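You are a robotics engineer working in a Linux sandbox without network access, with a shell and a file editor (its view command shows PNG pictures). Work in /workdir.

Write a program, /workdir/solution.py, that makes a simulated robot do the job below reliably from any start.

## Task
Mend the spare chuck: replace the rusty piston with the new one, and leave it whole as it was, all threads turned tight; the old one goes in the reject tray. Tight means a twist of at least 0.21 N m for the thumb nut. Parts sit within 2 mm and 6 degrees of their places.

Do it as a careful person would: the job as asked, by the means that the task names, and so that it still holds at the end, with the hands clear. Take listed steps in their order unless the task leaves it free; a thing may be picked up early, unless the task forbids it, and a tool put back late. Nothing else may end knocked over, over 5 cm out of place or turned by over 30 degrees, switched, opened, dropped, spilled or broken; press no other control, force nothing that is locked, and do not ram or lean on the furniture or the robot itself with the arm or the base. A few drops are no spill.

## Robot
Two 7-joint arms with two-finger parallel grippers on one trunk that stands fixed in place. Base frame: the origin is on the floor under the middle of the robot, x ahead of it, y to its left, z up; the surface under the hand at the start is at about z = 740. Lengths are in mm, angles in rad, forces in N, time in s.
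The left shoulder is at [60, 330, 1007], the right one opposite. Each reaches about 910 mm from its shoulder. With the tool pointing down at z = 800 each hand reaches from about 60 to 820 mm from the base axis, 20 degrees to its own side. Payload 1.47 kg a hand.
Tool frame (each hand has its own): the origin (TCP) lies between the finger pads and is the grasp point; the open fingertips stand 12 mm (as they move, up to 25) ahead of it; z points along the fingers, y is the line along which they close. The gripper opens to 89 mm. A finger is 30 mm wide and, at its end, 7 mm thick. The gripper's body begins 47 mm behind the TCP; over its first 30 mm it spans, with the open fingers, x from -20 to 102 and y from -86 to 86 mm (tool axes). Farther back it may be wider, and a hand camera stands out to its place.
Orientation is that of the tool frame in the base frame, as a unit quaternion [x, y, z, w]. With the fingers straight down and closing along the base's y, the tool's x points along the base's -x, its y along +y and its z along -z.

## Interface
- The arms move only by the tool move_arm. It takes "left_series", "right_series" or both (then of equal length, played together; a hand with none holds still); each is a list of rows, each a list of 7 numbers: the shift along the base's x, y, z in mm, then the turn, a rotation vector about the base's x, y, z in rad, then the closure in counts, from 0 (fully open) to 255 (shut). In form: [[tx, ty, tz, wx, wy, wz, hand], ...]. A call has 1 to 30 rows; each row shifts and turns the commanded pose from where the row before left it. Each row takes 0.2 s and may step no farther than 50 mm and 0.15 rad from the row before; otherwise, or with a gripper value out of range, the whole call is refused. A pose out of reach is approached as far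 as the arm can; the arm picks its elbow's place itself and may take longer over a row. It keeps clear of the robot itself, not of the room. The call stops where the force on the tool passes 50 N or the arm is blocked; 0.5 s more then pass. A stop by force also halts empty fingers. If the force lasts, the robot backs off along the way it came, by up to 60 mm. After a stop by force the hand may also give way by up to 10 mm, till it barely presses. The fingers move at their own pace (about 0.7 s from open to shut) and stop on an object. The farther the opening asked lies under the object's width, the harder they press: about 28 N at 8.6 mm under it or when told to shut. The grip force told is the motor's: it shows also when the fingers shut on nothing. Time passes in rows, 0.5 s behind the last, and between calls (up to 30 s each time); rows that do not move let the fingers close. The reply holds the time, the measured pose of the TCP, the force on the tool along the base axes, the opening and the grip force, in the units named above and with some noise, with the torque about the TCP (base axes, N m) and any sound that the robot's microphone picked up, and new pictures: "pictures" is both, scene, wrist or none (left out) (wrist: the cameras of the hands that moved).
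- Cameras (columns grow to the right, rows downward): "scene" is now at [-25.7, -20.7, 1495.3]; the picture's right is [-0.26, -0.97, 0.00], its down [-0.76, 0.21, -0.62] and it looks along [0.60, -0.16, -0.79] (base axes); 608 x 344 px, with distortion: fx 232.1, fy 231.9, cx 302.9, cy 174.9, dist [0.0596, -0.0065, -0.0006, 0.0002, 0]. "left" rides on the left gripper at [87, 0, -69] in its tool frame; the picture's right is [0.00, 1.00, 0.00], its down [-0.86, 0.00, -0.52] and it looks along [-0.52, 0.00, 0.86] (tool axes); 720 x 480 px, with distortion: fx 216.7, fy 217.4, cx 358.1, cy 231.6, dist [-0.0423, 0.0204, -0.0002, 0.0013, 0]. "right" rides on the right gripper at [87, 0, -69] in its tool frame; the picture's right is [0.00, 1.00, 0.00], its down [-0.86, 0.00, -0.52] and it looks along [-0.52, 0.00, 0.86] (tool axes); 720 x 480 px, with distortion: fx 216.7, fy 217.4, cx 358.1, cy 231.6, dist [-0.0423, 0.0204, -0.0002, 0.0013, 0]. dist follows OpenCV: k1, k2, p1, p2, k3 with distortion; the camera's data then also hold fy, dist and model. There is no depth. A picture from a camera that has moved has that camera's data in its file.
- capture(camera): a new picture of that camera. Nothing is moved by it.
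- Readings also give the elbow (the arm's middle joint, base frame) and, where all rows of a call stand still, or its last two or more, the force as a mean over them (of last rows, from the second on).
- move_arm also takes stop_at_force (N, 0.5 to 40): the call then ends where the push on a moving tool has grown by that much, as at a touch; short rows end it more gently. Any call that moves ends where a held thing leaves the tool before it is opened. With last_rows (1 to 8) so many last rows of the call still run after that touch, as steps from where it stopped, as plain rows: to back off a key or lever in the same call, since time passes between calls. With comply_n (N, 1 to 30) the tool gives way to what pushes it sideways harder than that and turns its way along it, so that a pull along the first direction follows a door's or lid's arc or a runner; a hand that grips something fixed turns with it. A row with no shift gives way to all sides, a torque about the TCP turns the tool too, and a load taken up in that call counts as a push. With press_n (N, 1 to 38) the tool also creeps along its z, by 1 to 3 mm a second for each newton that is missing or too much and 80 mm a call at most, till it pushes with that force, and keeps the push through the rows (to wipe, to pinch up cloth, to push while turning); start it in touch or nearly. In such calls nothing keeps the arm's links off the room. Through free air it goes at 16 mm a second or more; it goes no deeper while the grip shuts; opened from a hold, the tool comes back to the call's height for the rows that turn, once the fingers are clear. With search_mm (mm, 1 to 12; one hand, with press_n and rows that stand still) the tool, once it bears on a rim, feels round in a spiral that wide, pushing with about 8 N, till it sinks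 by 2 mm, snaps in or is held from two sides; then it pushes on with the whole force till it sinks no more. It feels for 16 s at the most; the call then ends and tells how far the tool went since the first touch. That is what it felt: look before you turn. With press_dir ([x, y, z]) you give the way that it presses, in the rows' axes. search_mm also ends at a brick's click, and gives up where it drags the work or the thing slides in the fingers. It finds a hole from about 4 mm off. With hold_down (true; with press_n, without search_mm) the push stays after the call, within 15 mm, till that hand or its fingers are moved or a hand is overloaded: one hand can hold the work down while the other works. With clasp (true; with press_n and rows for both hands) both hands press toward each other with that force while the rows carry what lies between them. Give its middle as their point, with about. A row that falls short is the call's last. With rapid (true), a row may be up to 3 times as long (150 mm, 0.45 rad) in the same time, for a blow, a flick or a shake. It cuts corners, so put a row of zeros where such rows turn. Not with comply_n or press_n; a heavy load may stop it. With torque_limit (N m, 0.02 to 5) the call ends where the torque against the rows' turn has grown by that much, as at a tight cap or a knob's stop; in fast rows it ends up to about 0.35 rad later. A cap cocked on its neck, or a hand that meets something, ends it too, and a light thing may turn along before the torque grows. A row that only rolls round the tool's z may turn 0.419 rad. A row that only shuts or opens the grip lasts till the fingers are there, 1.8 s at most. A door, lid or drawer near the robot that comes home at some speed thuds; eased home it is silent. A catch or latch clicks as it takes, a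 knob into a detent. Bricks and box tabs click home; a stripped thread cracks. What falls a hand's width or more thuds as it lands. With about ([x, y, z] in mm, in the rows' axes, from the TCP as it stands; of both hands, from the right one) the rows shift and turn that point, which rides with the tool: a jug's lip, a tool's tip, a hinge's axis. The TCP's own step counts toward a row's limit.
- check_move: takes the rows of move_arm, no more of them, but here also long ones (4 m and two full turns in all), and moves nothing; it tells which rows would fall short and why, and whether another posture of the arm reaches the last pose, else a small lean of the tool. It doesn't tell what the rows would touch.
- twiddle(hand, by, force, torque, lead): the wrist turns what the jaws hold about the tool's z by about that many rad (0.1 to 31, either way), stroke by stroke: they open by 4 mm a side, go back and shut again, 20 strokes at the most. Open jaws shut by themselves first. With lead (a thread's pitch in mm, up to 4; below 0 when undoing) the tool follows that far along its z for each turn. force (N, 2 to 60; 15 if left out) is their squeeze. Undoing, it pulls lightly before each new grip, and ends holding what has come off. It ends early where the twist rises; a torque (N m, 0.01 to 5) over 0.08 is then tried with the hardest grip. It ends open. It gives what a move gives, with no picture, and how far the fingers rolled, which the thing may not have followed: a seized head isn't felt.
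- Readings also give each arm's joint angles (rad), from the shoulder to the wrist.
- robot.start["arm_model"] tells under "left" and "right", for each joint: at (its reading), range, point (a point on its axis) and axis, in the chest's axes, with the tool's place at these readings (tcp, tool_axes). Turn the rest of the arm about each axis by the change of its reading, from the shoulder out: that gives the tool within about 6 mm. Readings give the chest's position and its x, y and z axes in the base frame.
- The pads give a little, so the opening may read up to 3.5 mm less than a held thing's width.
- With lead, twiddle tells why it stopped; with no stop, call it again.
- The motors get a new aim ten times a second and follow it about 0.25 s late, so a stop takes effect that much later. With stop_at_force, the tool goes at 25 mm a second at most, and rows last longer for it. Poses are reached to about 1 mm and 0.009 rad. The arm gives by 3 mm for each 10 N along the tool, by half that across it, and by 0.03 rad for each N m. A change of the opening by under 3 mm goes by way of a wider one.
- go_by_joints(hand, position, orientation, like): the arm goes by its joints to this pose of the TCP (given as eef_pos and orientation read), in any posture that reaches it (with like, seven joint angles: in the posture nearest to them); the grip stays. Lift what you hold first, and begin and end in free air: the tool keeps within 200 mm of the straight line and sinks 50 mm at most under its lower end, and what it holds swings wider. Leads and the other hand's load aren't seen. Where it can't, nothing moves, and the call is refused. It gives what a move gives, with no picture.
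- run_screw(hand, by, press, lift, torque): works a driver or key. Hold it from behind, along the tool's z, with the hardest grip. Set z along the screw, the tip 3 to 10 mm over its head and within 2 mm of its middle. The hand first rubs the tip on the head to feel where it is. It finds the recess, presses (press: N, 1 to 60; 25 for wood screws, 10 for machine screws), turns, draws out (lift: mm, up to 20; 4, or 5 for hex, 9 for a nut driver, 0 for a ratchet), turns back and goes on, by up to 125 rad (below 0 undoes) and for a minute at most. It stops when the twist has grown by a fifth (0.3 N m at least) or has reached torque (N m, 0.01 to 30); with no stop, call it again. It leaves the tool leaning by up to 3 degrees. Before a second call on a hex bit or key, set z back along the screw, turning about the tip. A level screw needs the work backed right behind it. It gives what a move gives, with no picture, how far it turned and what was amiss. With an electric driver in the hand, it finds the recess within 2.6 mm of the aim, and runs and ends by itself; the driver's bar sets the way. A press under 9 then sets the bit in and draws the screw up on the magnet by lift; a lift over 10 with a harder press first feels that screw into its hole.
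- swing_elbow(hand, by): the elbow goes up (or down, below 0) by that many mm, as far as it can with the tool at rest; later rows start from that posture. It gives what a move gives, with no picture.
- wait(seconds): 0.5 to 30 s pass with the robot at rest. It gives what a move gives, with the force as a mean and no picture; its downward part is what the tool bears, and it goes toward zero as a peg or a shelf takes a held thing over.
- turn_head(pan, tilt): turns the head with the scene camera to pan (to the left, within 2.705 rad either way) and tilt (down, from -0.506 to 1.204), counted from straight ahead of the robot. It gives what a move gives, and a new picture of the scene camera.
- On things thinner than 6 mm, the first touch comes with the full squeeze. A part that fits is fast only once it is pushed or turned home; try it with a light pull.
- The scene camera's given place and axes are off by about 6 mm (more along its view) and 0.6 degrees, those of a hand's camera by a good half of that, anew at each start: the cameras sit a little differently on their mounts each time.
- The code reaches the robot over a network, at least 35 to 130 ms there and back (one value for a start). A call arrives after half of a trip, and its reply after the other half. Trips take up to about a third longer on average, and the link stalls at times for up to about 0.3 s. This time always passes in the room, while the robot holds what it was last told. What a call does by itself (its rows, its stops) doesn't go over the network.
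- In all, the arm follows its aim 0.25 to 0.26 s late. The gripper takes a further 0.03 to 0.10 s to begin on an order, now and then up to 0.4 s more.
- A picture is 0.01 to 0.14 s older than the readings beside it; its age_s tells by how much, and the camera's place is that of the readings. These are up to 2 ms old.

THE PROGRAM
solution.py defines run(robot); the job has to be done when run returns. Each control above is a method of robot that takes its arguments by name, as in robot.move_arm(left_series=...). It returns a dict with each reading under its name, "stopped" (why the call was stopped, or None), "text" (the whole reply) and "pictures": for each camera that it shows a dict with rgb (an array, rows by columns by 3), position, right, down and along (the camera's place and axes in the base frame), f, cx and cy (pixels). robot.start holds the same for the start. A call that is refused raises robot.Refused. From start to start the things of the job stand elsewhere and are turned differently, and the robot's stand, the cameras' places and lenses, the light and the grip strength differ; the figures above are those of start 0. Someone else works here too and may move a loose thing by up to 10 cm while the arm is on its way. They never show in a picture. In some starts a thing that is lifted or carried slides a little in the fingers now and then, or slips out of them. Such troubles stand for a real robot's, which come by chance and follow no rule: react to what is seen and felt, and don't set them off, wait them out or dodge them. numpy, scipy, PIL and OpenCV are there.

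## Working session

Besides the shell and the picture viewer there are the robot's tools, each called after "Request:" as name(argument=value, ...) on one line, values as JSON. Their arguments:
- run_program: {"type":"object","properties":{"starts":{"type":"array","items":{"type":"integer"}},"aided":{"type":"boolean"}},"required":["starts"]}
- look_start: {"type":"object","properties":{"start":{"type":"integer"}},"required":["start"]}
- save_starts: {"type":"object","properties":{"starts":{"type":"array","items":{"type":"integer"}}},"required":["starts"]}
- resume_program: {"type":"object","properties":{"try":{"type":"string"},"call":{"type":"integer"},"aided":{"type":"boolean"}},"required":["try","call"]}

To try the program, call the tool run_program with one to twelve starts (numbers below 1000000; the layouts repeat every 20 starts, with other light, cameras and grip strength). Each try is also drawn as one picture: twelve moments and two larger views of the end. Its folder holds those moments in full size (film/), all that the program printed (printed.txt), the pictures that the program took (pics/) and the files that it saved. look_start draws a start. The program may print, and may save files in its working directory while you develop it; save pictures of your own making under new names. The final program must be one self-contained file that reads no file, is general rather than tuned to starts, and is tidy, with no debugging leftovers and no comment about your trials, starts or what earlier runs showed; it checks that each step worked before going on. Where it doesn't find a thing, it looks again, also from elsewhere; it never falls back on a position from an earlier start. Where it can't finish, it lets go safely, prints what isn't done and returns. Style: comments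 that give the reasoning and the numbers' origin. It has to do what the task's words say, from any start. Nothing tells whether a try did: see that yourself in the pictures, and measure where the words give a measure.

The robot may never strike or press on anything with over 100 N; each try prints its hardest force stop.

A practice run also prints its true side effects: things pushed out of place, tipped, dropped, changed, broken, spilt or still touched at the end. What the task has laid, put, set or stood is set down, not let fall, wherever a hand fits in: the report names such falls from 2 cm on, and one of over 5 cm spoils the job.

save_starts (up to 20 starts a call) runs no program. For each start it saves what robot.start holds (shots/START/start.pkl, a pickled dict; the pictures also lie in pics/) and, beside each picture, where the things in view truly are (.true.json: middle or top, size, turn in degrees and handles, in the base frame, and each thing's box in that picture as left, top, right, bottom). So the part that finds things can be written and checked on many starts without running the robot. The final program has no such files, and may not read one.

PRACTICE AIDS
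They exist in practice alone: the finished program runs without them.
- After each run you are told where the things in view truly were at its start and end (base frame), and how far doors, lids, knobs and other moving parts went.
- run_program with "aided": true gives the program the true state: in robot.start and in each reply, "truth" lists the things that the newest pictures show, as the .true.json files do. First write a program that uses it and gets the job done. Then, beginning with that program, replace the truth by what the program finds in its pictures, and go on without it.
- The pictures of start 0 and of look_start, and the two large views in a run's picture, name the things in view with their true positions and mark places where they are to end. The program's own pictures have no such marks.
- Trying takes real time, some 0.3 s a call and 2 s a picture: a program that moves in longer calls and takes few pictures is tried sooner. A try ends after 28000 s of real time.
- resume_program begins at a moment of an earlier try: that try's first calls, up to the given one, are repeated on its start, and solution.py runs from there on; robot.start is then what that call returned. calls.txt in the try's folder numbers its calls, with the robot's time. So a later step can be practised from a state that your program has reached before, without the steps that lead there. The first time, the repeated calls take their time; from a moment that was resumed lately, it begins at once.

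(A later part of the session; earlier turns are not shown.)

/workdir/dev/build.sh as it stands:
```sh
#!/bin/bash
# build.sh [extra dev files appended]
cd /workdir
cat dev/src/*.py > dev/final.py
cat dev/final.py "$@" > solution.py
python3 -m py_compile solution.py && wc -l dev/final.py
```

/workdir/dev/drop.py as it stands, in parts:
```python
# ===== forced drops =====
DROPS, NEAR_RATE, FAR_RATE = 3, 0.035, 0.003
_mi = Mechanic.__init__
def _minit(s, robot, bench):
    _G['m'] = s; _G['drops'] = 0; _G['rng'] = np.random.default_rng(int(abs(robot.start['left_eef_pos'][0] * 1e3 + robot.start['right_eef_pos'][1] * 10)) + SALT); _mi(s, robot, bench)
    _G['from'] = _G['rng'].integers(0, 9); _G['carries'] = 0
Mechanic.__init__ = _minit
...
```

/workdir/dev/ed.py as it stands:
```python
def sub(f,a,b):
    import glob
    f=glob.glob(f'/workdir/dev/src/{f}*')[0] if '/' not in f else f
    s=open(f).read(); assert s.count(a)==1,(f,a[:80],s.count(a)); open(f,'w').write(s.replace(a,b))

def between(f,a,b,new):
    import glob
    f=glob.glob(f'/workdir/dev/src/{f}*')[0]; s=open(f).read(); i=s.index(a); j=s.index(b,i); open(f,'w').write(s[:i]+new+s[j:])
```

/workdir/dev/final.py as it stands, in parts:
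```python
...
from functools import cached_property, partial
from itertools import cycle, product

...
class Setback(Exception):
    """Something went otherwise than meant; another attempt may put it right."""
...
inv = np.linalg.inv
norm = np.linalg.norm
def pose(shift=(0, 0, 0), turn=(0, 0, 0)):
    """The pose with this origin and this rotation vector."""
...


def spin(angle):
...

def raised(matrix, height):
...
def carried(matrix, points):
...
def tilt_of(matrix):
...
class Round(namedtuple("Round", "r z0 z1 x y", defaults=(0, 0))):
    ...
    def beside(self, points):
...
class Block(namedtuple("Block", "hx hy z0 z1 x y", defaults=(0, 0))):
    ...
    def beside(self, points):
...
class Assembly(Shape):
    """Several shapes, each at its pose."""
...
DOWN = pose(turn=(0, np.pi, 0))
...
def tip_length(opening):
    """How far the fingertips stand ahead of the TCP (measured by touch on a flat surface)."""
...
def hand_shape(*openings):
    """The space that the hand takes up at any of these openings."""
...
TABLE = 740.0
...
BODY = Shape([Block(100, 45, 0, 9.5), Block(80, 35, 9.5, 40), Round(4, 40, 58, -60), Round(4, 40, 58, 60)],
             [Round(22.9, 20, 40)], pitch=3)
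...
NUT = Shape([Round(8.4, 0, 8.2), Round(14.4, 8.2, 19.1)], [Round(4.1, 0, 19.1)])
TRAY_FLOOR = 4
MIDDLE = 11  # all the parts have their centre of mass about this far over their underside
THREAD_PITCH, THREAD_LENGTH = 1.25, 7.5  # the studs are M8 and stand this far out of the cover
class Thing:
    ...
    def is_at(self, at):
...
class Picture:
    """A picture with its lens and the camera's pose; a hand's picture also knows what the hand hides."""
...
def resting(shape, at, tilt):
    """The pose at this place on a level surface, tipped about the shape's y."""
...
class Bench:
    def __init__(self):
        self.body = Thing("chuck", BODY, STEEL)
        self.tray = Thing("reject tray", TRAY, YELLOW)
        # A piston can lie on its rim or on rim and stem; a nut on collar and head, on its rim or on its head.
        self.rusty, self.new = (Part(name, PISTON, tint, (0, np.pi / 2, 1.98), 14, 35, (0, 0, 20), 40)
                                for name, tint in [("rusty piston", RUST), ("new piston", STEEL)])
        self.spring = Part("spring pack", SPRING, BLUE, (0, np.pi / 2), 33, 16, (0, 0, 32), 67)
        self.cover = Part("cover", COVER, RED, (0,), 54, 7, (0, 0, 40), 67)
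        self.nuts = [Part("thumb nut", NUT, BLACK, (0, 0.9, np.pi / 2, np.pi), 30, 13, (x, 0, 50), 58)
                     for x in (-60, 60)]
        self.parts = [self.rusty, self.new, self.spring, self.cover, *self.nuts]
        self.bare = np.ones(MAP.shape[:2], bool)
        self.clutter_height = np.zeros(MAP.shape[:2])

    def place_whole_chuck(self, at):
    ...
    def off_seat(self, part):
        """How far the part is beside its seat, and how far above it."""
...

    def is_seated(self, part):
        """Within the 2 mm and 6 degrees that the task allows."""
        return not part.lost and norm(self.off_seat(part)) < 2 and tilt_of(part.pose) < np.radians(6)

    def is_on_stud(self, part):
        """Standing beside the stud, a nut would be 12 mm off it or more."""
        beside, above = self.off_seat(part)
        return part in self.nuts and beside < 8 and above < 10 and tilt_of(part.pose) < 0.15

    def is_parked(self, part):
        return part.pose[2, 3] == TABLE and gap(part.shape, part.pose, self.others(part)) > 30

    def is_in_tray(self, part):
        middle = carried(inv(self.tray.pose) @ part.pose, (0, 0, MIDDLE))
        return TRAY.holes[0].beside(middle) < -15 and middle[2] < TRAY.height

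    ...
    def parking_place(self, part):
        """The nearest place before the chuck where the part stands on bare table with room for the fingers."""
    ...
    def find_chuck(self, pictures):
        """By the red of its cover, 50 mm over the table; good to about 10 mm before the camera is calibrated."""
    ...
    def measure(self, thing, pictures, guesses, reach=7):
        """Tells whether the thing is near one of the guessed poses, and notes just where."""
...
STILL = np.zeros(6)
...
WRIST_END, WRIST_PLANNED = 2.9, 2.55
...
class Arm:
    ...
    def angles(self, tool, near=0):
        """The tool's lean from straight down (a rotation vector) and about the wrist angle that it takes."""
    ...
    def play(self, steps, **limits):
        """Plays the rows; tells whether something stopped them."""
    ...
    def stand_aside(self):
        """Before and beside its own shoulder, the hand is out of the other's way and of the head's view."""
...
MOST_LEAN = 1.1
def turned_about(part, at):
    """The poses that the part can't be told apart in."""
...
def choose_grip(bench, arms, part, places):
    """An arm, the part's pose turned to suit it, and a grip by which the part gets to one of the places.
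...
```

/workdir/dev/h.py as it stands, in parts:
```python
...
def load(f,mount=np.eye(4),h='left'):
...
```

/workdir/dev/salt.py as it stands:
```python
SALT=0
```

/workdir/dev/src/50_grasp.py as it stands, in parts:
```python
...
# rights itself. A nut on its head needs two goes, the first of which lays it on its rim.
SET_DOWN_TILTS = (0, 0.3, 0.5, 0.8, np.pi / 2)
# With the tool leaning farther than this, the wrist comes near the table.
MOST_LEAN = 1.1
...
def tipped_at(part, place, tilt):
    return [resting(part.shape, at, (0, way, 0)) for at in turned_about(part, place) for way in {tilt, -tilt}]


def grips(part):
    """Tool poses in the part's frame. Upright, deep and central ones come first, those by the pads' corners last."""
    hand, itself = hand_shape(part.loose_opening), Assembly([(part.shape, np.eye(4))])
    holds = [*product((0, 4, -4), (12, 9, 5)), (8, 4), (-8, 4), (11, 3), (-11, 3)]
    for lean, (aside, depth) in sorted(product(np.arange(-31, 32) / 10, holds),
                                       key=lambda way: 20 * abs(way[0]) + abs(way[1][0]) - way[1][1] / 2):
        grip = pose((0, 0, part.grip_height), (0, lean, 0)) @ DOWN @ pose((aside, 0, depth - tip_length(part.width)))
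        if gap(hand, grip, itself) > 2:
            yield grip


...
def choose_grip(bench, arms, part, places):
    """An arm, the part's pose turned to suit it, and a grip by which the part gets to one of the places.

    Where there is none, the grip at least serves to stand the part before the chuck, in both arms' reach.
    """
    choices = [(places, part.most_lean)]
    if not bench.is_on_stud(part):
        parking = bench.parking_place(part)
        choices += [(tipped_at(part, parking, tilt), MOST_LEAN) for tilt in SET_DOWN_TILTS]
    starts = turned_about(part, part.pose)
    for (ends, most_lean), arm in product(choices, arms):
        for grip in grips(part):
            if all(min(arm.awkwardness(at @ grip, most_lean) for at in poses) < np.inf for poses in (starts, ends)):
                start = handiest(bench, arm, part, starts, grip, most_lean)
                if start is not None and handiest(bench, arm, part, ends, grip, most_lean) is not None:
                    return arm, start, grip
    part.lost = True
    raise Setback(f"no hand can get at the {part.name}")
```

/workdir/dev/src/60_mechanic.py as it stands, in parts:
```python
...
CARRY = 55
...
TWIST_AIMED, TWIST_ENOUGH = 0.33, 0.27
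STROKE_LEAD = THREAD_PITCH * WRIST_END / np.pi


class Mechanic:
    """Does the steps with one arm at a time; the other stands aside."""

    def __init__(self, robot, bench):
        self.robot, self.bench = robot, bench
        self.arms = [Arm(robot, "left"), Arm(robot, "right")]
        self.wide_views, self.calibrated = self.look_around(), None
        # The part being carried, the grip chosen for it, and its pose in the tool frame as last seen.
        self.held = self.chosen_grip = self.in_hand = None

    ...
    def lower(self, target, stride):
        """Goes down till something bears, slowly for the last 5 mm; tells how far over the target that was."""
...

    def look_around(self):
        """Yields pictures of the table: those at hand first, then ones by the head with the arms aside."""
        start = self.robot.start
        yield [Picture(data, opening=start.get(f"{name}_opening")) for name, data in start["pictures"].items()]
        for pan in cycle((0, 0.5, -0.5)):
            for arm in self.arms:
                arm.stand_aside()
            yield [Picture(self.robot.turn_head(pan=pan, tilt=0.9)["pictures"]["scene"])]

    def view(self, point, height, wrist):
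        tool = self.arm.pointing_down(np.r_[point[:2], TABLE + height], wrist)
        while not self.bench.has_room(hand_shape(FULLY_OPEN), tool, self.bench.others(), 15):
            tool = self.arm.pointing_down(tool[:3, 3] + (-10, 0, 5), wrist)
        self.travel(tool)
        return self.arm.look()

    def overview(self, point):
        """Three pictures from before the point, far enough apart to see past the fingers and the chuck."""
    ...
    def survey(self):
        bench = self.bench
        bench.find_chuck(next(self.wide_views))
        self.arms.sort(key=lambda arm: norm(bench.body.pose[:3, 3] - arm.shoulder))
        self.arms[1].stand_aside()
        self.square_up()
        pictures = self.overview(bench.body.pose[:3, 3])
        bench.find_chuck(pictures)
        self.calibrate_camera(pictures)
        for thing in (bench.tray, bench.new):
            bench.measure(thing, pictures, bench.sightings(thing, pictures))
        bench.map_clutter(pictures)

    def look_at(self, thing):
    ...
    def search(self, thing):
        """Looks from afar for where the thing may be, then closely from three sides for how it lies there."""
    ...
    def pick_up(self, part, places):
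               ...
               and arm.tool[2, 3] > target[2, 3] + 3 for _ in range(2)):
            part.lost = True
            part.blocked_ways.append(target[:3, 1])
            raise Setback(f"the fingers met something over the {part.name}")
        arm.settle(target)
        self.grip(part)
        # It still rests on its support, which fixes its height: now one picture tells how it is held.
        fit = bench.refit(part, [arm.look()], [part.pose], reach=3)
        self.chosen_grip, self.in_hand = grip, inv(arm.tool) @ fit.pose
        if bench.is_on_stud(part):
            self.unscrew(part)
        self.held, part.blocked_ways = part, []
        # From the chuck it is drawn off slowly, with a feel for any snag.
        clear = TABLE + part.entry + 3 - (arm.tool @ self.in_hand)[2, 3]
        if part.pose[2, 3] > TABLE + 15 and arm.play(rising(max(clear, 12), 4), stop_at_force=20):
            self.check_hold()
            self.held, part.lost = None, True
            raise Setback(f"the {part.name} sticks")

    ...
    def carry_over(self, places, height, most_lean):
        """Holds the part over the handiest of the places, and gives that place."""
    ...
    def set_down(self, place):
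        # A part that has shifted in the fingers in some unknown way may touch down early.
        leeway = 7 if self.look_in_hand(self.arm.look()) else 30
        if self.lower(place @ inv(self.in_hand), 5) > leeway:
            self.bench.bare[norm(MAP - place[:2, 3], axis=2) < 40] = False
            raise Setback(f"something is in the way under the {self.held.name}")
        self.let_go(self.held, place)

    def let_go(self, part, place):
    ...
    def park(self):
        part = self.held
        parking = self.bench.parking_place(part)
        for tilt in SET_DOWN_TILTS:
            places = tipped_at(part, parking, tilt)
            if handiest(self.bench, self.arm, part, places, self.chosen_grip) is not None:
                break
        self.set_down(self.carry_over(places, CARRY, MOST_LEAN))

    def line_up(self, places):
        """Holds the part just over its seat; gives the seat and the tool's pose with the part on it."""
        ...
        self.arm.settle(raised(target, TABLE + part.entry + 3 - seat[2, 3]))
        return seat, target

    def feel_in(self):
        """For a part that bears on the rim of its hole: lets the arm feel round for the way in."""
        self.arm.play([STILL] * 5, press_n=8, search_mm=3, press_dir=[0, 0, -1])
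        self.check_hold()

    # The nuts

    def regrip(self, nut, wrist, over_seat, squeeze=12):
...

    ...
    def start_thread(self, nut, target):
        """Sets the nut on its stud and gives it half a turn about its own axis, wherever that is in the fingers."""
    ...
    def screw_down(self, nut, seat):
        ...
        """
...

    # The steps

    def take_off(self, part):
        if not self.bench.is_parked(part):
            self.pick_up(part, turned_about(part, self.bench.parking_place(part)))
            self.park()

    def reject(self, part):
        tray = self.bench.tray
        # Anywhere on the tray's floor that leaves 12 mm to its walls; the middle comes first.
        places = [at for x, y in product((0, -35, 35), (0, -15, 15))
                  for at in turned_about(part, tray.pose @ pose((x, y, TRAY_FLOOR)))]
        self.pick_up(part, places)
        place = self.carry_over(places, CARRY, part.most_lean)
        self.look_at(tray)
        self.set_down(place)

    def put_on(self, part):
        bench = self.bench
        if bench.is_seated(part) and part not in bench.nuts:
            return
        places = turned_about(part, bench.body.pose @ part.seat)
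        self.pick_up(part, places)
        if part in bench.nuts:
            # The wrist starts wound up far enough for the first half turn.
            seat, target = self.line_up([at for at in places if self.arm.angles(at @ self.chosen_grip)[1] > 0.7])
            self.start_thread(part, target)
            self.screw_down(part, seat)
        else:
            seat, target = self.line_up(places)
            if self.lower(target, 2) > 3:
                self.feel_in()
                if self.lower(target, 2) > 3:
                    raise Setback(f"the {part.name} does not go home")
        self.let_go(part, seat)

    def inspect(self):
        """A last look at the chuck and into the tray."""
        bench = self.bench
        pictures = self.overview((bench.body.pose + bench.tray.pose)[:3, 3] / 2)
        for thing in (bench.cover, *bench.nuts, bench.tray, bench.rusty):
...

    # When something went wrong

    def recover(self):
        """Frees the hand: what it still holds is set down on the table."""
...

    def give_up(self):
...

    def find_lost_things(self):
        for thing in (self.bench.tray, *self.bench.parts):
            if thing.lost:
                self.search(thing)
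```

```bash
cd /workdir && python3 - <<'E'
exec(open('dev/ed.py').read())
between('30','    def is_seated(','    def is_on_stud(','''    def is_seated(self, part):
        """As near as the pictures can tell; there the bore, stem or studs hold it to less than 1 mm."""
        return not part.lost and norm(self.off_seat(part)) < 3 and tilt_of(part.pose) < np.radians(6)

''')
between('30','    def is_parked(','    def is_in_tray(','''    def is_on_chuck(self, part):
        middle = carried(inv(self.body.pose) @ part.pose, (0, 0, MIDDLE))
        return BODY.solids[0].beside(middle) < 25 and middle[2] > 26

''')
sub('60','''    def __init__(self, robot, bench):
        self.robot, self.bench = robot, bench
        self.arms = [Arm(robot, "left"), Arm(robot, "right")]
        self.wide_views, self.calibrated = self.look_around(), None
''','''    def __init__(self, robot):
        self.robot, self.bench = robot, Bench()
        self.arms, self.calibrated = [Arm(robot, "left"), Arm(robot, "right")], None
        self.head_pans = chain([None], cycle((0, 0.5, -0.5)))
        # The parts that the hand has put where they belong, and whether the whole has been looked over since.
        self.placed, self.inspected = set(), False
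''')
between('60','    def look_around(','    def view(','''    def look_around(self):
        """Pictures of the table: the first time those at hand, later one by the head with the arms aside."""
        start, pan = self.robot.start, next(self.head_pans)
        if pan is None:
            return [Picture(data, opening=start.get(f"{name}_opening")) for name, data in start["pictures"].items()]
        for arm in self.arms:
            arm.stand_aside()
        return [Picture(self.robot.turn_head(pan=pan, tilt=0.9)["pictures"]["scene"])]

''')
sub('60','bench.find_chuck(next(self.wide_views))','bench.find_chuck(self.look_around())')
sub('60','''        self.chosen_grip, self.in_hand = grip, inv(arm.tool) @ fit.pose
''','''        self.chosen_grip, self.in_hand = grip, inv(arm.tool) @ fit.pose
        self.placed, self.inspected = self.placed - {part}, False
''')
sub('60','''        if part.pose[2, 3] > TABLE + 15 and arm.play(''','''        if bench.is_on_chuck(part) and arm.play(''')
sub('60','''            raise Setback(f"something is in the way under the {self.held.name}")
        self.let_go(self.held, place)
''','''            raise Setback(f"something is in the way under the {self.held.name}")
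''')
sub('60','''        self.set_down(self.carry_over(places, CARRY, MOST_LEAN))
''','''        place = self.carry_over(places, CARRY, MOST_LEAN)
        self.set_down(place)
        self.let_go(part, place)
''')
between('60','    # The steps','    # When something went wrong','''    # The steps

    def take_off(self, part):
        self.pick_up(part, turned_about(part, self.bench.parking_place(part)))
        self.park()

    def reject(self):
        part, tray = self.bench.rusty, self.bench.tray
        if self.bench.is_in_tray(part):
            self.placed.add(part)  # It fell in; should no hand get at it to set it down properly, it can stay.
        # Anywhere on the tray's floor that leaves 12 mm to its walls; the middle comes first.
        places = [at for x, y in product((0, -35, 35), (0, -15, 15))
                  for at in turned_about(part, tray.pose @ pose((x, y, TRAY_FLOOR)))]
        self.pick_up(part, places)
        place = self.carry_over(places, CARRY, part.most_lean)
        self.look_at(tray)
        self.set_down(place)
        self.placed.add(part)
        self.let_go(part, place)

    def put_on(self, part):
        bench = self.bench
        places = turned_about(part, bench.body.pose @ part.seat)
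        self.pick_up(part, places)
        if part in bench.nuts:
            # The wrist starts wound up far enough for the first half turn.
            seat, target = self.line_up([at for at in places if self.arm.angles(at @ self.chosen_grip)[1] > 0.7])
            self.start_thread(part, target)
            self.screw_down(part, seat)
        else:
            seat, target = self.line_up(places)
            self.push_home(part, target)
        self.placed.add(part)
        self.let_go(part, seat)

    def inspect(self):
        """A last look at the chuck and into the tray."""
        bench = self.bench
        pictures = self.overview((bench.body.pose + bench.tray.pose)[:3, 3] / 2)
        for thing in (bench.cover, *bench.nuts, bench.tray, bench.rusty):
            bench.measure(thing, pictures, [thing.pose], reach=3)
        self.inspected = True

    def to_do(self):
        """The steps that are left, going by where things are now."""
        bench = self.bench
        if self.calibrated is None:
            return [Step("find the chuck and mend it", self.survey)]
        missing = list(dropwhile(lambda part: part in self.placed and bench.is_seated(part), bench.build))
        steps = [Step(f"take off the {part.name}", partial(self.take_off, part))
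                 for part in reversed(missing[1:]) if bench.is_on_chuck(part)]
        if not (bench.rusty in self.placed and bench.is_in_tray(bench.rusty)):
            steps += [Step("put the rusty piston in the reject tray", self.reject)]
        steps += [Step(f"fit the {part.name}", partial(self.put_on, part)) for part in missing]
        return steps if self.inspected else steps + [Step("check the finished work", self.inspect)]

''')
between('60','    def feel_in(','    # The nuts','''    def push_home(self, part, target):
        if self.lower(target, 2) > 3:
            # It bears on a rim, so the arm feels round for the way in.
            self.arm.play([STILL] * 5, press_n=8, search_mm=3, press_dir=[0, 0, -1])
            if self.lower(target, 2) > 3:
                if part is not self.bench.new:
                    # What is under it may have been knocked askew, and is looked at afresh.
                    self.bench.build[self.bench.build.index(part) - 1].lost = True
                raise Setback(f"the {part.name} does not go home")

''')
sub('60','''STROKE_LEAD = THREAD_PITCH * WRIST_END / np.pi
''','''STROKE_LEAD = THREAD_PITCH * WRIST_END / np.pi

Step = namedtuple("Step", "name do")
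''')
sub('60','''            if thing.lost:
                self.search(thing)''','''            if thing.lost and self.calibrated:
                self.search(thing)''')
sub('30','''        self.parts = [self.rusty, self.new, self.spring, self.cover, *self.nuts]
''','''        self.build = [self.new, self.spring, self.cover, *self.nuts]
        self.parts = [self.rusty, *self.build]
''')
sub('00','from itertools import cycle, product','from itertools import chain, cycle, dropwhile, product') if 'itertools' in open('dev/src/00_head.py').read() else sub('10','from itertools import cycle, product','from itertools import chain, cycle, dropwhile, product')
open('dev/src/70_run.py','w').write('''
# The job has 12 steps. Righting a part that fell on its head takes about 5 more, with a setback each.
MOST_STEPS, MOST_SETBACKS_IN_A_ROW = 60, 12


def run(robot):
    mechanic, setbacks = Mechanic(robot), 0
    for _ in range(MOST_STEPS):
        try:
            if setbacks:
                mechanic.recover()
            mechanic.find_lost_things()
            steps = mechanic.to_do()
            if not steps:
                print("The chuck is mended and the rusty piston is in the reject tray.")
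                return
            steps[0].do()
            setbacks = 0
        except (Setback, robot.Refused) as setback:
            print(f"Setback: {setback}.")
            setbacks += 1
            if setbacks == MOST_SETBACKS_IN_A_ROW:
                break
    mechanic.give_up()
    print("Not done: " + "; ".join(step.name for step in mechanic.to_do()) + ".")
''')
s=open('dev/drop.py').read().replace('def _minit(s, robot, bench)','def _minit(s, robot)').replace('_mi(s, robot, bench)','_mi(s, robot)').replace('DROPS, NEAR_RATE, FAR_RATE = 3, 0.035, 0.003','DROPS, NEAR_RATE, FAR_RATE = 5, 0.05, 0.003').replace("integers(0, 9)","integers(0, 8)")
open('dev/drop.py','w').write(s)
s=open('dev/dbg.py').read().replace('feel_in','push_home'); open('dev/dbg.py','w').write(s)
E
tail -5 dev/src/60_mechanic.py; echo "SALT=1" > dev/salt.py; dev/build.sh dev/dbg.py dev/salt.py dev/drop.py; grep -n "^def \|^class " dev/final.py | sed -n 1,3p; grep -B3 -A3 "^MOST_STEPS" dev/final.py
cat > dev/t27.py <<'E'
exec(open('/workdir/dev/h.py').read())
class R:
    start=pickle.load(open('shots/4/start.pkl','rb'))
    def check_move(s,**k): return dict(text='')
arms=[Arm(R(),'left'),Arm(R(),'right')]
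b=Bench(); b.place_whole_chuck(pose((560,100,740))@spin(np.pi/2)); b.tray.is_at(pose((-25,-250,0))@b.body.pose)
n=b.nuts[1]
for xy in [(469,149),(495,100),(560,225)]:
  for tilt in (np.pi,np.pi/2,0.9,0):
    n.is_at(resting(NUT,pose((*xy,740)),(0,tilt,0))); t=time.time()
    try:
        a,s,g=choose_grip(b,arms,n,turned_about(n,b.body.pose@n.seat)); print(xy,round(tilt,2),a.side,'tool lean',round(tilt_of(s@g@DOWN),2),'grip lean',round(tilt_of(g@DOWN),2),carried(inv(g),(0,0,13))-(0,0,tip_length(30)),f'{time.time()-t:.1f}s')
    except Setback as e: print(xy,tilt,e,f'{time.time()-t:.1f}s')
E
python3 dev/t27.py
```

```text
        for thing in (self.bench.tray, *self.bench.parts):
            if thing.lost and self.calibrated:
                self.search(thing)


1386 dev/final.py
23:class Setback(Exception):
36:def pose(shift=(0, 0, 0), turn=(0, 0, 0)):
44:def spin(angle):


# The job has 12 steps. Righting a part that fell on its head takes about 5 more, with a setback each.
MOST_STEPS, MOST_SETBACKS_IN_A_ROW = 60, 12


def run(robot):
(469, 149) 3.141592653589793 there is no bare table for the thumb nut 0.2s
(469, 149) 1.5707963267948966 there is no bare table for the thumb nut 0.2s
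(469, 149) 0.9 there is no bare table for the thumb nut 0.2s
(469, 149) 0 there is no bare table for the thumb nut 0.2s
(495, 100) 3.141592653589793 there is no bare table for the thumb nut 0.2s
(495, 100) 1.5707963267948966 there is no bare table for the thumb nut 0.2s
(495, 100) 0.9 there is no bare table for the thumb nut 0.2s
(495, 100) 0 there is no bare table for the thumb nut 0.2s
(560, 225) 3.141592653589793 there is no bare table for the thumb nut 0.2s
(560, 225) 1.5707963267948966 there is no bare table for the thumb nut 0.2s
(560, 225) 0.9 there is no bare table for the thumb nut 0.2s
(560, 225) 0 there is no bare table for the thumb nut 0.2s/workdir/dev/src/30_bench.py:130: RuntimeWarning: overflow encountered in multiply
  free = cv2.distanceTransform(np.uint8(self.bare), cv2.DIST_L2, 3) * CELL
```

```bash
cd /workdir && sed -i 's/^n=b.nuts\[1\]/n=b.nuts[1]; b.bare[0]=False/' dev/t27.py && python3 dev/t27.py
```

```text
(469, 149) 3.141592653589793 no hand can get at the thumb nut 9.1s
(469, 149) 1.57 left tool lean 0.24 grip lean 1.4 [-4.  0. -5.] 3.3s
(469, 149) 0.9 left tool lean 0.24 grip lean 0.7 [-4.  0. -5.] 1.8s
(469, 149) 0 left tool lean 0.0 grip lean 0.0 [ 0.  0. -9.] 0.0s
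(495, 100) 3.141592653589793 no hand can get at the thumb nut 9.1s
(495, 100) 1.57 left tool lean 0.03 grip lean 1.6 [-11.   0.  -3.] 6.0s
(495, 100) 0.9 left tool lean 0.1 grip lean 1.0 [-8.  0. -4.] 2.6s
(495, 100) 0 left tool lean 0.0 grip lean 0.0 [ 0.  0. -9.] 0.1s
(560, 225) 3.141592653589793 no hand can get at the thumb nut 9.0s
(560, 225) 1.57 left tool lean 0.24 grip lean 1.4 [-4.  0. -5.] 2.4s
(560, 225) 0.9 left tool lean 0.16 grip lean 0.8 [-4.  0. -5.] 1.7s
(560, 225) 0 left tool lean 0.0 grip lean 0.0 [ 0.  0. -9.] 0.0s
```

```bash
cd /workdir && python3 - <<'E'
exec(open('dev/ed.py').read())
sub('50','''SET_DOWN_TILTS = (0, 0.3, 0.5, 0.8, np.pi / 2)
''','''SET_DOWN_TILTS = (0, 0.3, 0.5, 0.8, 1.7)
# Where the part sits on the pads: how far off their middle, and how far in from their ends.
FIRM_HOLDS = list(product((0, 4, -4), (12, 9, 5)))
CORNER_HOLDS = list(product((0, 8, -8, 12, -12), (3, 2)))
''')
sub('50','''    return [resting(part.shape, at, (0, way, 0)) for at in turned_about(part, place) for way in {tilt, -tilt}]''',
'''    """A nut on its rim is lower than the fingers are wide, so what lies is let go up to 10 mm over the table."""
    return [raised(resting(part.shape, at, (0, way, 0)), 10 * (tilt > 1))
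            for at in turned_about(part, place) for way in {tilt, -tilt}]''')
sub('50','''def grips(part):
    """Tool poses in the part's frame. Upright, deep and central ones come first, those by the pads' corners last."""''','''def grips(part, holds):
    """Tool poses in the part's frame: upright before leaning, deep before shallow, central before off-centre."""''')
sub('50','''    holds = [*product((0, 4, -4), (12, 9, 5)), (8, 4), (-8, 4), (11, 3), (-11, 3)]
''','')
sub('50','''    for (ends, most_lean), arm in product(choices, arms):
        for grip in grips(part):''','''    for holds, (ends, most_lean), arm in product((FIRM_HOLDS, CORNER_HOLDS), choices, arms):
        for grip in grips(part, holds):''')
E
python3 dev/t27.py
```

```text
(469, 149) 3.14 left tool lean 1.04 grip lean 2.1 [-12.   0.  -3.] 11.8s
(469, 149) 1.57 left tool lean 0.24 grip lean 1.4 [-4.  0. -5.] 2.3s
(469, 149) 0.9 left tool lean 0.24 grip lean 0.7 [-4.  0. -5.] 1.4s
(469, 149) 0 left tool lean 0.0 grip lean 0.0 [ 0.  0. -9.] 0.0s
(495, 100) 3.14 left tool lean 1.04 grip lean 2.1 [-12.   0.  -3.] 12.3s
(495, 100) 1.57 left tool lean 0.24 grip lean 1.4 [ 0.  0. -5.] 5.7s
(495, 100) 0.9 left tool lean 0.1 grip lean 0.8 [-0.  0. -5.] 4.2s
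(495, 100) 0 left tool lean 0.0 grip lean 0.0 [ 0.  0. -9.] 0.1s
(560, 225) 3.14 left tool lean 1.04 grip lean 2.1 [-12.   0.  -3.] 11.8s
(560, 225) 1.57 left tool lean 0.24 grip lean 1.4 [-4.  0. -5.] 1.9s
(560, 225) 0.9 left tool lean 0.16 grip lean 0.8 [-4.  0. -5.] 1.4s
(560, 225) 0 left tool lean 0.0 grip lean 0.0 [ 0.  0. -9.] 0.0s
```

```bash
cd /workdir && python3 - <<'E'
exec(open('dev/ed.py').read())
between('50','def grips(','        grip = pose','''def grips(part, holds, best_lean):
    """Tool poses in the part's frame: near the best lean first, deep before shallow, central before off-centre."""
    def drawback(way):
        lean, (aside, depth) = way
        return 20 * abs(abs(lean) - best_lean) + abs(aside) - depth / 2
    hand, itself = hand_shape(part.loose_opening), Assembly([(part.shape, np.eye(4))])
    for lean, (aside, depth) in sorted(product(np.arange(-31, 32) / 10, holds), key=drawback):
''')
sub('50','''        for grip in grips(part, holds):''','''        # The tool best leans as far one way at the start as the other way at the end.
        for grip in grips(part, holds, (tilt_of(starts[0]) + tilt_of(ends[0])) / 2):''')
E
python3 dev/t27.py; dev/build.sh dev/dbg.py dev/salt.py dev/drop.py
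```

```text
(469, 149) 3.14 left tool lean 0.74 grip lean 2.4 [-12.   0.  -3.] 12.1s
(469, 149) 1.57 left tool lean 0.24 grip lean 1.4 [-4.  0. -5.] 2.3s
(469, 149) 0.9 left tool lean 0.24 grip lean 0.7 [-4.  0. -5.] 1.3s
(469, 149) 0 left tool lean 0.0 grip lean 0.0 [ 0.  0. -9.] 0.0s
(495, 100) 3.14 left tool lean 0.74 grip lean 2.4 [-12.   0.  -3.] 12.2s
(495, 100) 1.57 left tool lean 0.24 grip lean 1.4 [ 0.  0. -5.] 5.6s
(495, 100) 0.9 left tool lean 0.1 grip lean 0.8 [-0.  0. -5.] 3.5s
(495, 100) 0 left tool lean 0.0 grip lean 0.0 [ 0.  0. -9.] 0.1s
(560, 225) 3.14 left tool lean 0.74 grip lean 2.4 [-12.   0.  -3.] 11.3s
(560, 225) 1.57 left tool lean 0.24 grip lean 1.4 [-4.  0. -5.] 1.7s
(560, 225) 0.9 left tool lean 0.16 grip lean 0.8 [-4.  0. -5.] 1.3s
(560, 225) 0 left tool lean 0.0 grip lean 0.0 [ 0.  0. -9.] 0.0s
1393 dev/final.py
```

Request:
run_program(starts=[20,21,22,23,24,25,26,27,29,31,32,33], aided=true)

```text
start 20: the program ran to its end; ended at 1020 s after 570 calls; force stops 0; side effects: none; picture: runs/018_start20/film.png
truly, at the start (base frame, mm): new piston middle [527.0, -99.0, 764.0], turned -76.0 degrees; chuck cover middle [610.0, 0.0, 791.0], turned -90.0 degrees; thumb nut middle [610.0, 60.0, 799.0], turned -90.0 degrees; thumb nut middle [610.0, -60.0, 799.0], turned -90.0 degrees; rusty piston middle [610.0, 0.0, 784.0], turned -90.0 degrees; reject tray top [585.0, -250.0, 744.0], turned -90.0 degrees; reject tray middle [585.0, -250.0, 752.0], turned -90.0 degrees; leaflet middle [834.0, 51.0, 873.0], turned -77.0 degrees
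truly, at the end (base frame, mm): new piston middle [610.0, 0.0, 784.0], turned -76.0 degrees; chuck cover middle [611.0, 0.0, 791.0], turned -90.0 degrees; thumb nut middle [610.0, 60.0, 799.0], turned -177.0 degrees; thumb nut middle [610.0, -60.0, 799.0], turned 31.0 degrees; rusty piston middle [585.0, -250.0, 767.0], turned -110.0 degrees; reject tray top [585.0, -250.0, 744.0], turned -90.0 degrees; reject tray middle [585.0, -250.0, 752.0], turned -90.0 degrees; leaflet middle [834.0, 51.0, 873.0], turned -77.0 degrees
Setback: the cover slipped out of the fingers.
Setback: the cover slipped out of the fingers.
Setback: the cover slipped out of the fingers.
Setback: the thumb nut slipped out of the fingers.
Setback: the thumb nut slipped out of the fingers.
Setback: the thumb nut needs another grip.
Setback: the thumb nut could not be set down quite upright.
The chuck is mended and the rusty piston is in the reject tray.

start 21: the program ran to its end; ended at 1009 s after 576 calls; force stops 0; side effects: none; picture: runs/018_start21/film.png
truly, at the start (base frame, mm): new piston middle [695.0, 161.0, 764.0], turned 148.0 degrees; chuck cover middle [560.0, 50.0, 791.0], turned -90.0 degrees; thumb nut middle [560.0, 110.0, 799.0], turned -90.0 degrees; thumb nut middle [560.0, -10.0, 799.0], turned -90.0 degrees; rusty piston middle [560.0, 50.0, 784.0], turned -90.0 degrees; reject tray top [535.0, -200.0, 744.0], turned -90.0 degrees; reject tray middle [535.0, -200.0, 752.0], turned -90.0 degrees
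truly, at the end (base frame, mm): new piston middle [560.0, 49.0, 784.0], turned 137.0 degrees; chuck cover middle [559.0, 49.0, 791.0], turned -90.0 degrees; thumb nut middle [560.0, 110.0, 799.0], turned -118.0 degrees; thumb nut middle [560.0, -10.0, 799.0], turned 166.0 degrees; rusty piston middle [519.0, -200.0, 767.0], turned -111.0 degrees; reject tray top [535.0, -200.0, 744.0], turned -90.0 degrees; reject tray middle [535.0, -200.0, 752.0], turned -90.0 degrees; leaflet middle [863.0, 99.0, 873.0], turned -96.0 degrees
Setback: the cover slipped out of the fingers.
Setback: the rusty piston slipped out of the fingers.
Setback: the rusty piston slipped out of the fingers.
Setback: the rusty piston slipped out of the fingers.
Setback: the rusty piston slipped out of the fingers.
Setback: the spring pack slipped out of the fingers.
Setback: the cover slipped out of the fingers.
The chuck is mended and the rusty piston is in the reject tray.

start 22: the program ran to its end; ended at 647 s after 265 calls; force stops 0; side effects: none; picture: runs/018_start22/film.png
truly, at the start (base frame, mm): new piston middle [359.0, 139.0, 764.0], turned 89.0 degrees; chuck cover middle [560.0, 100.0, 791.0], turned -90.0 degrees; thumb nut middle [560.0, 160.0, 799.0], turned -90.0 degrees; thumb nut middle [560.0, 40.0, 799.0], turned -90.0 degrees; rusty piston middle [560.0, 100.0, 784.0], turned -90.0 degrees; reject tray top [535.0, -150.0, 744.0], turned -90.0 degrees; reject tray middle [535.0, -150.0, 752.0], turned -90.0 degrees; leaflet middle [817.0, 122.0, 873.0], turned -93.0 degrees
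truly, at the end (base frame, mm): new piston middle [359.0, 139.0, 764.0], turned 89.0 degrees; disc spring pack middle [560.0, 100.0, 783.0], turned -90.0 degrees; chuck cover middle [573.0, 100.0, 804.0], turned -86.0 degrees; thumb nut middle [433.0, 123.0, 749.0], turned 122.0 degrees; thumb nut middle [460.0, 60.0, 749.0], turned -172.0 degrees; rusty piston middle [560.0, 100.0, 784.0], turned -90.0 degrees; reject tray top [535.0, -150.0, 744.0], turned -90.0 degrees; leaflet middle [817.0, 122.0, 873.0], turned -93.0 degrees; reject tray middle [535.0, -150.0, 752.0], turned -90.0 degrees
Setback: the thumb nut slipped out of the fingers.
Setback: the cover slipped out of the fingers.
^^^^^^^^
<run_path>._Abort: the cover is nowhere to be seen

start 23: the program ran to its end; ended at 1103 s after 628 calls; force stops 0; side effects: none; picture: runs/018_start23/film.png
truly, at the start (base frame, mm): new piston middle [491.0, 117.0, 764.0], turned -114.0 degrees; chuck cover middle [610.0, 100.0, 791.0], turned -90.0 degrees; thumb nut middle [610.0, 160.0, 799.0], turned -90.0 degrees; thumb nut middle [610.0, 40.0, 799.0], turned -90.0 degrees; rusty piston middle [610.0, 100.0, 784.0], turned -90.0 degrees; reject tray top [585.0, -150.0, 744.0], turned -90.0 degrees; reject tray middle [585.0, -150.0, 752.0], turned -90.0 degrees
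truly, at the end (base frame, mm): new piston middle [610.0, 100.0, 784.0], turned -123.0 degrees; chuck cover middle [611.0, 101.0, 791.0], turned -90.0 degrees; thumb nut middle [610.0, 160.0, 799.0], turned 169.0 degrees; thumb nut middle [610.0, 40.0, 799.0], turned -179.0 degrees; rusty piston middle [584.0, -150.0, 767.0], turned -110.0 degrees; reject tray top [585.0, -150.0, 744.0], turned -90.0 degrees; reject tray middle [585.0, -150.0, 752.0], turned -90.0 degrees; leaflet middle [794.0, 55.0, 873.0], turned -79.0 degrees
Setback: the thumb nut slipped out of the fingers.
Setback: the thumb nut slipped out of the fingers.
Setback: the thumb nut slipped out of the fingers.
Setback: the cover slipped out of the fingers.
Setback: the spring pack slipped out of the fingers.
Setback: the thumb nut needs another grip.
Setback: the thumb nut could not be set down quite upright.
Setback: the thumb nut is not where it was expected.
The chuck is mended and the rusty piston is in the reject tray.

start 24: the program ran to its end; ended at 946 s after 564 calls; force stops 0; side effects: none; picture: runs/018_start24/film.png
truly, at the start (base frame, mm): new piston middle [441.0, 52.0, 764.0], turned -160.0 degrees; chuck cover middle [560.0, 100.0, 791.0], turned -90.0 degrees; thumb nut middle [560.0, 160.0, 799.0], turned -90.0 degrees; thumb nut middle [560.0, 40.0, 799.0], turned -90.0 degrees; rusty piston middle [560.0, 100.0, 784.0], turned -90.0 degrees; reject tray top [535.0, -150.0, 744.0], turned -90.0 degrees; reject tray middle [535.0, -150.0, 752.0], turned -90.0 degrees; leaflet middle [750.0, 19.0, 873.0], turned -80.0 degrees
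truly, at the end (base frame, mm): new piston middle [560.0, 100.0, 784.0], turned -138.0 degrees; chuck cover middle [560.0, 100.0, 791.0], turned -90.0 degrees; thumb nut middle [560.0, 160.0, 799.0], turned -140.0 degrees; thumb nut middle [560.0, 40.0, 799.0], turned 102.0 degrees; rusty piston middle [534.0, -151.0, 767.0], turned -147.0 degrees; reject tray top [535.0, -150.0, 744.0], turned -90.0 degrees; reject tray middle [535.0, -150.0, 752.0], turned -90.0 degrees; leaflet middle [750.0, 19.0, 873.0], turned -80.0 degrees
Setback: the thumb nut slipped out of the fingers.
Setback: the rusty piston slipped out of the fingers.
Setback: the rusty piston needs another grip.
Setback: the new piston slipped out of the fingers.
Setback: the new piston is not where it was expected.
Setback: the new piston slipped out of the fingers.
The chuck is mended and the rusty piston is in the reject tray.

start 25: the program ran to its end; ended at 786 s after 394 calls; force stops 0; side effects: none; picture: runs/018_start25/film.png
truly, at the start (base frame, mm): new piston middle [683.0, 153.0, 764.0], turned -108.0 degrees; chuck cover middle [610.0, 0.0, 791.0], turned -90.0 degrees; thumb nut middle [610.0, 60.0, 799.0], turned -90.0 degrees; thumb nut middle [610.0, -60.0, 799.0], turned -90.0 degrees; rusty piston middle [610.0, 0.0, 784.0], turned -90.0 degrees; reject tray top [585.0, -250.0, 744.0], turned -90.0 degrees; reject tray middle [585.0, -250.0, 752.0], turned -90.0 degrees
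truly, at the end (base frame, mm): new piston middle [683.0, 153.0, 764.0], turned -108.0 degrees; disc spring pack middle [491.0, 74.0, 751.0], turned -89.0 degrees; chuck cover middle [411.0, -1.0, 751.0], turned -90.0 degrees; thumb nut middle [491.0, 1.0, 749.0], turned 168.0 degrees; thumb nut middle [510.0, -68.0, 749.0], turned -103.0 degrees; rusty piston middle [529.0, 76.0, 755.0], turned -59.0 degrees; reject tray top [585.0, -250.0, 744.0], turned -90.0 degrees; reject tray middle [585.0, -250.0, 752.0], turned -90.0 degrees; leaflet middle [877.0, -129.0, 873.0], turned -102.0 degrees
Setback: the thumb nut slipped out of the fingers.
Setback: the cover slipped out of the fingers.
Setback: the rusty piston slipped out of the fingers.
Setback: the rusty piston slipped out of the fingers.
Setback: the rusty piston needs another grip.
Setback: the rusty piston slipped out of the fingers.
Setback: no hand can get at the rusty piston.
Setback: no hand can get at the rusty piston.
Setback: the fingers did not close on the rusty piston.
^^^^
<run_path>._Abort: no hand can get at the rusty piston

start 26: the program ran to its end; ended at 1010 s after 590 calls; force stops 0; side effects: none; picture: runs/018_start26/film.png
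truly, at the start (base frame, mm): new piston middle [754.0, 128.0, 764.0], turned -108.0 degrees; chuck cover middle [610.0, 100.0, 791.0], turned -90.0 degrees; thumb nut middle [610.0, 160.0, 799.0], turned -90.0 degrees; thumb nut middle [610.0, 40.0, 799.0], turned -90.0 degrees; rusty piston middle [610.0, 100.0, 784.0], turned -90.0 degrees; reject tray top [585.0, -150.0, 744.0], turned -90.0 degrees; reject tray middle [585.0, -150.0, 752.0], turned -90.0 degrees
truly, at the end (base frame, mm): new piston middle [610.0, 99.0, 784.0], turned -111.0 degrees; chuck cover middle [610.0, 99.0, 791.0], turned -90.0 degrees; thumb nut middle [610.0, 160.0, 799.0], turned 161.0 degrees; thumb nut middle [610.0, 40.0, 799.0], turned 161.0 degrees; rusty piston middle [571.0, -151.0, 767.0], turned -19.0 degrees; reject tray top [585.0, -150.0, 744.0], turned -90.0 degrees; reject tray middle [585.0, -150.0, 752.0], turned -90.0 degrees; leaflet middle [933.0, 43.0, 873.0], turned -96.0 degrees
Setback: the spring pack slipped out of the fingers.
Setback: the spring pack slipped out of the fingers.
Setback: the spring pack slipped out of the fingers.
Setback: the rusty piston slipped out of the fingers.
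Setback: the rusty piston slipped out of the fingers.
Setback: the new piston slipped out of the fingers.
Setback: the cover has shifted in the fingers.
Setback: the cover slipped out of the fingers.
The chuck is mended and the rusty piston is in the reject tray.

start 27: the program ran to its end; ended at 1153 s after 641 calls; force stops 0; side effects: none; picture: runs/018_start27/film.png
truly, at the start (base frame, mm): new piston middle [541.0, 205.0, 764.0], turned -88.0 degrees; chuck cover middle [610.0, 0.0, 791.0], turned -90.0 degrees; thumb nut middle [610.0, 60.0, 799.0], turned -90.0 degrees; thumb nut middle [610.0, -60.0, 799.0], turned -90.0 degrees; rusty piston middle [610.0, 0.0, 784.0], turned -90.0 degrees; reject tray top [585.0, -250.0, 744.0], turned -90.0 degrees; reject tray middle [585.0, -250.0, 752.0], turned -90.0 degrees; leaflet middle [792.0, -99.0, 873.0], turned -89.0 degrees
truly, at the end (base frame, mm): new piston middle [610.0, 0.0, 784.0], turned -102.0 degrees; chuck cover middle [609.0, 0.0, 791.0], turned -90.0 degrees; thumb nut middle [610.0, 60.0, 799.0], turned 101.0 degrees; thumb nut middle [610.0, -60.0, 799.0], turned -111.0 degrees; rusty piston middle [570.0, -214.0, 767.0], turned 100.0 degrees; reject tray top [585.0, -250.0, 744.0], turned -90.0 degrees; reject tray middle [585.0, -250.0, 752.0], turned -90.0 degrees; leaflet middle [792.0, -99.0, 873.0], turned -89.0 degrees
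Setback: the thumb nut slipped out of the fingers.
Setback: the thumb nut slipped out of the fingers.
Setback: the new piston slipped out of the fingers.
Setback: the fingers did not close on the spring pack.
Setback: the spring pack slipped out of the fingers.
Setback: no hand can get at the spring pack.
Setback: the spring pack needs another grip.
Setback: the spring pack could not be set down quite upright.
Setback: the spring pack slipped out of the fingers.
The chuck is mended and the rusty piston is in the reject tray.

start 29: the program ran to its end; ended at 1060 s after 599 calls; force stops 0; side effects: none; picture: runs/018_start29/film.png
truly, at the start (base frame, mm): new piston middle [656.0, 363.0, 764.0], turned -113.0 degrees; chuck cover middle [560.0, 150.0, 791.0], turned -90.0 degrees; thumb nut middle [560.0, 210.0, 799.0], turned -90.0 degrees; thumb nut middle [560.0, 90.0, 799.0], turned -90.0 degrees; rusty piston middle [560.0, 150.0, 784.0], turned -90.0 degrees; reject tray top [535.0, -100.0, 744.0], turned -90.0 degrees; reject tray middle [535.0, -100.0, 752.0], turned -90.0 degrees
truly, at the end (base frame, mm): new piston middle [560.0, 150.0, 784.0], turned -133.0 degrees; chuck cover middle [560.0, 150.0, 791.0], turned -90.0 degrees; thumb nut middle [560.0, 210.0, 799.0], turned 127.0 degrees; thumb nut middle [560.0, 90.0, 799.0], turned -112.0 degrees; rusty piston middle [534.0, -100.0, 767.0], turned -111.0 degrees; reject tray top [535.0, -100.0, 744.0], turned -90.0 degrees; reject tray middle [535.0, -100.0, 752.0], turned -90.0 degrees
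Setback: the thumb nut slipped out of the fingers.
Setback: the fingers did not close on the thumb nut.
Setback: the cover slipped out of the fingers.
Setback: the cover slipped out of the fingers.
Setback: the rusty piston slipped out of the fingers.
Setback: the rusty piston slipped out of the fingers.
Setback: the rusty piston slipped out of the fingers.
Setback: the thumb nut needs another grip.
Setback: the thumb nut could not be set down quite upright.
The chuck is mended and the rusty piston is in the reject tray.

start 31: the program ran to its end; ended at 909 s after 476 calls; force stops 0; side effects: none; picture: runs/018_start31/film.png
truly, at the start (base frame, mm): new piston middle [524.0, 317.0, 764.0], turned -102.0 degrees; chuck cover middle [610.0, 50.0, 791.0], turned -90.0 degrees; thumb nut middle [610.0, 110.0, 799.0], turned -90.0 degrees; thumb nut middle [610.0, -10.0, 799.0], turned -90.0 degrees; rusty piston middle [610.0, 50.0, 784.0], turned -90.0 degrees; reject tray top [585.0, -200.0, 744.0], turned -90.0 degrees; reject tray middle [585.0, -200.0, 752.0], turned -90.0 degrees
truly, at the end (base frame, mm): chuck cover middle [411.0, 109.0, 751.0], turned -90.0 degrees; rusty piston middle [585.0, -200.0, 767.0], turned -137.0 degrees; reject tray top [585.0, -200.0, 744.0], turned -90.0 degrees; reject tray middle [585.0, -200.0, 752.0], turned -90.0 degrees
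Setback: the thumb nut slipped out of the fingers.
Setback: the cover slipped out of the fingers.
Setback: the rusty piston slipped out of the fingers.
Setback: the rusty piston needs another grip.
Setback: the rusty piston could not be set down quite upright.
Setback: the new piston slipped out of the fingers.
Setback: the new piston slipped out of the fingers.
Setback: the hand did not get where it was sent.
Setback: the hand did not get where it was sent.
Setback: the hand did not get where it was sent.
Setback: the hand did not get where it was sent.
Setback: the hand did not get where it was sent.
Setback: the hand did not get where it was sent.
Setback: the hand did not get where it was sent.
Setback: the hand did not get where it was sent.
Setback: the hand did not get where it was sent.
Setback: the hand did not get where it was sent.
Not done: fit the new piston; fit the spring pack; fit the cover; fit the thumb nut; fit the thumb nut; check the finished work.

start 32: the program ran to its end; ended at 547 s after 288 calls; force stops 0; side effects: none; picture: runs/018_start32/film.png
truly, at the start (base frame, mm): new piston middle [564.0, 199.0, 764.0], turned 165.0 degrees; chuck cover middle [610.0, 0.0, 791.0], turned -90.0 degrees; thumb nut middle [610.0, 60.0, 799.0], turned -90.0 degrees; thumb nut middle [610.0, -60.0, 799.0], turned -90.0 degrees; rusty piston middle [610.0, 0.0, 784.0], turned -90.0 degrees; reject tray top [585.0, -250.0, 744.0], turned -90.0 degrees; reject tray middle [585.0, -250.0, 752.0], turned -90.0 degrees
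truly, at the end (base frame, mm): new piston middle [610.0, 0.0, 784.0], turned 145.0 degrees; disc spring pack middle [609.0, 0.0, 783.0], turned -89.0 degrees; chuck cover middle [534.0, 10.0, 761.0], turned -86.0 degrees; thumb nut middle [490.0, -2.0, 749.0], turned -92.0 degrees; thumb nut middle [509.0, -73.0, 751.0], turned -175.0 degrees; rusty piston middle [584.0, -251.0, 767.0], turned -109.0 degrees; reject tray top [585.0, -250.0, 744.0], turned -90.0 degrees; reject tray middle [585.0, -250.0, 752.0], turned -90.0 degrees; leaflet middle [899.0, 45.0, 873.0], turned -77.0 degrees
Setback: the cover slipped out of the fingers.
Setback: no hand can get at the cover.
Setback: no hand can get at the cover.
^^^^^^^^^^^
<run_path>._Abort: no hand can get at the cover

start 33: the program ran to its end; ended at 850 s after 442 calls; force stops 0; side effects: none; picture: runs/018_start33/film.png
truly, at the start (base frame, mm): new piston middle [691.0, 215.0, 764.0], turned 92.0 degrees; chuck cover middle [660.0, 50.0, 791.0], turned -90.0 degrees; thumb nut middle [660.0, 110.0, 799.0], turned -90.0 degrees; thumb nut middle [660.0, -10.0, 799.0], turned -90.0 degrees; rusty piston middle [660.0, 50.0, 784.0], turned -90.0 degrees; reject tray top [635.0, -200.0, 744.0], turned -90.0 degrees; reject tray middle [635.0, -200.0, 752.0], turned -90.0 degrees
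truly, at the end (base frame, mm): new piston middle [660.0, 50.0, 784.0], turned 84.0 degrees; disc spring pack middle [659.0, 50.0, 783.0], turned -91.0 degrees; chuck cover middle [563.0, 40.0, 753.0], turned -67.0 degrees; thumb nut middle [515.0, 38.0, 749.0], turned 170.0 degrees; thumb nut middle [562.0, -30.0, 750.0], turned -96.0 degrees; rusty piston middle [621.0, -164.0, 767.0], turned 100.0 degrees; reject tray top [635.0, -200.0, 744.0], turned -90.0 degrees; reject tray middle [635.0, -200.0, 752.0], turned -90.0 degrees; leaflet middle [904.0, 53.0, 873.0], turned -82.0 degrees
Setback: the spring pack slipped out of the fingers.
Setback: the cover slipped out of the fingers.
Setback: the cover does not go home.
Setback: the cover slipped out of the fingers.
Setback: the cover slipped out of the fingers.
Setback: the cover slipped out of the fingers.
Setback: no hand can get at the cover.
Setback: no hand can get at the cover.
^^^^^^^^^^^
<run_path>._Abort: no hand can get at the cover
```

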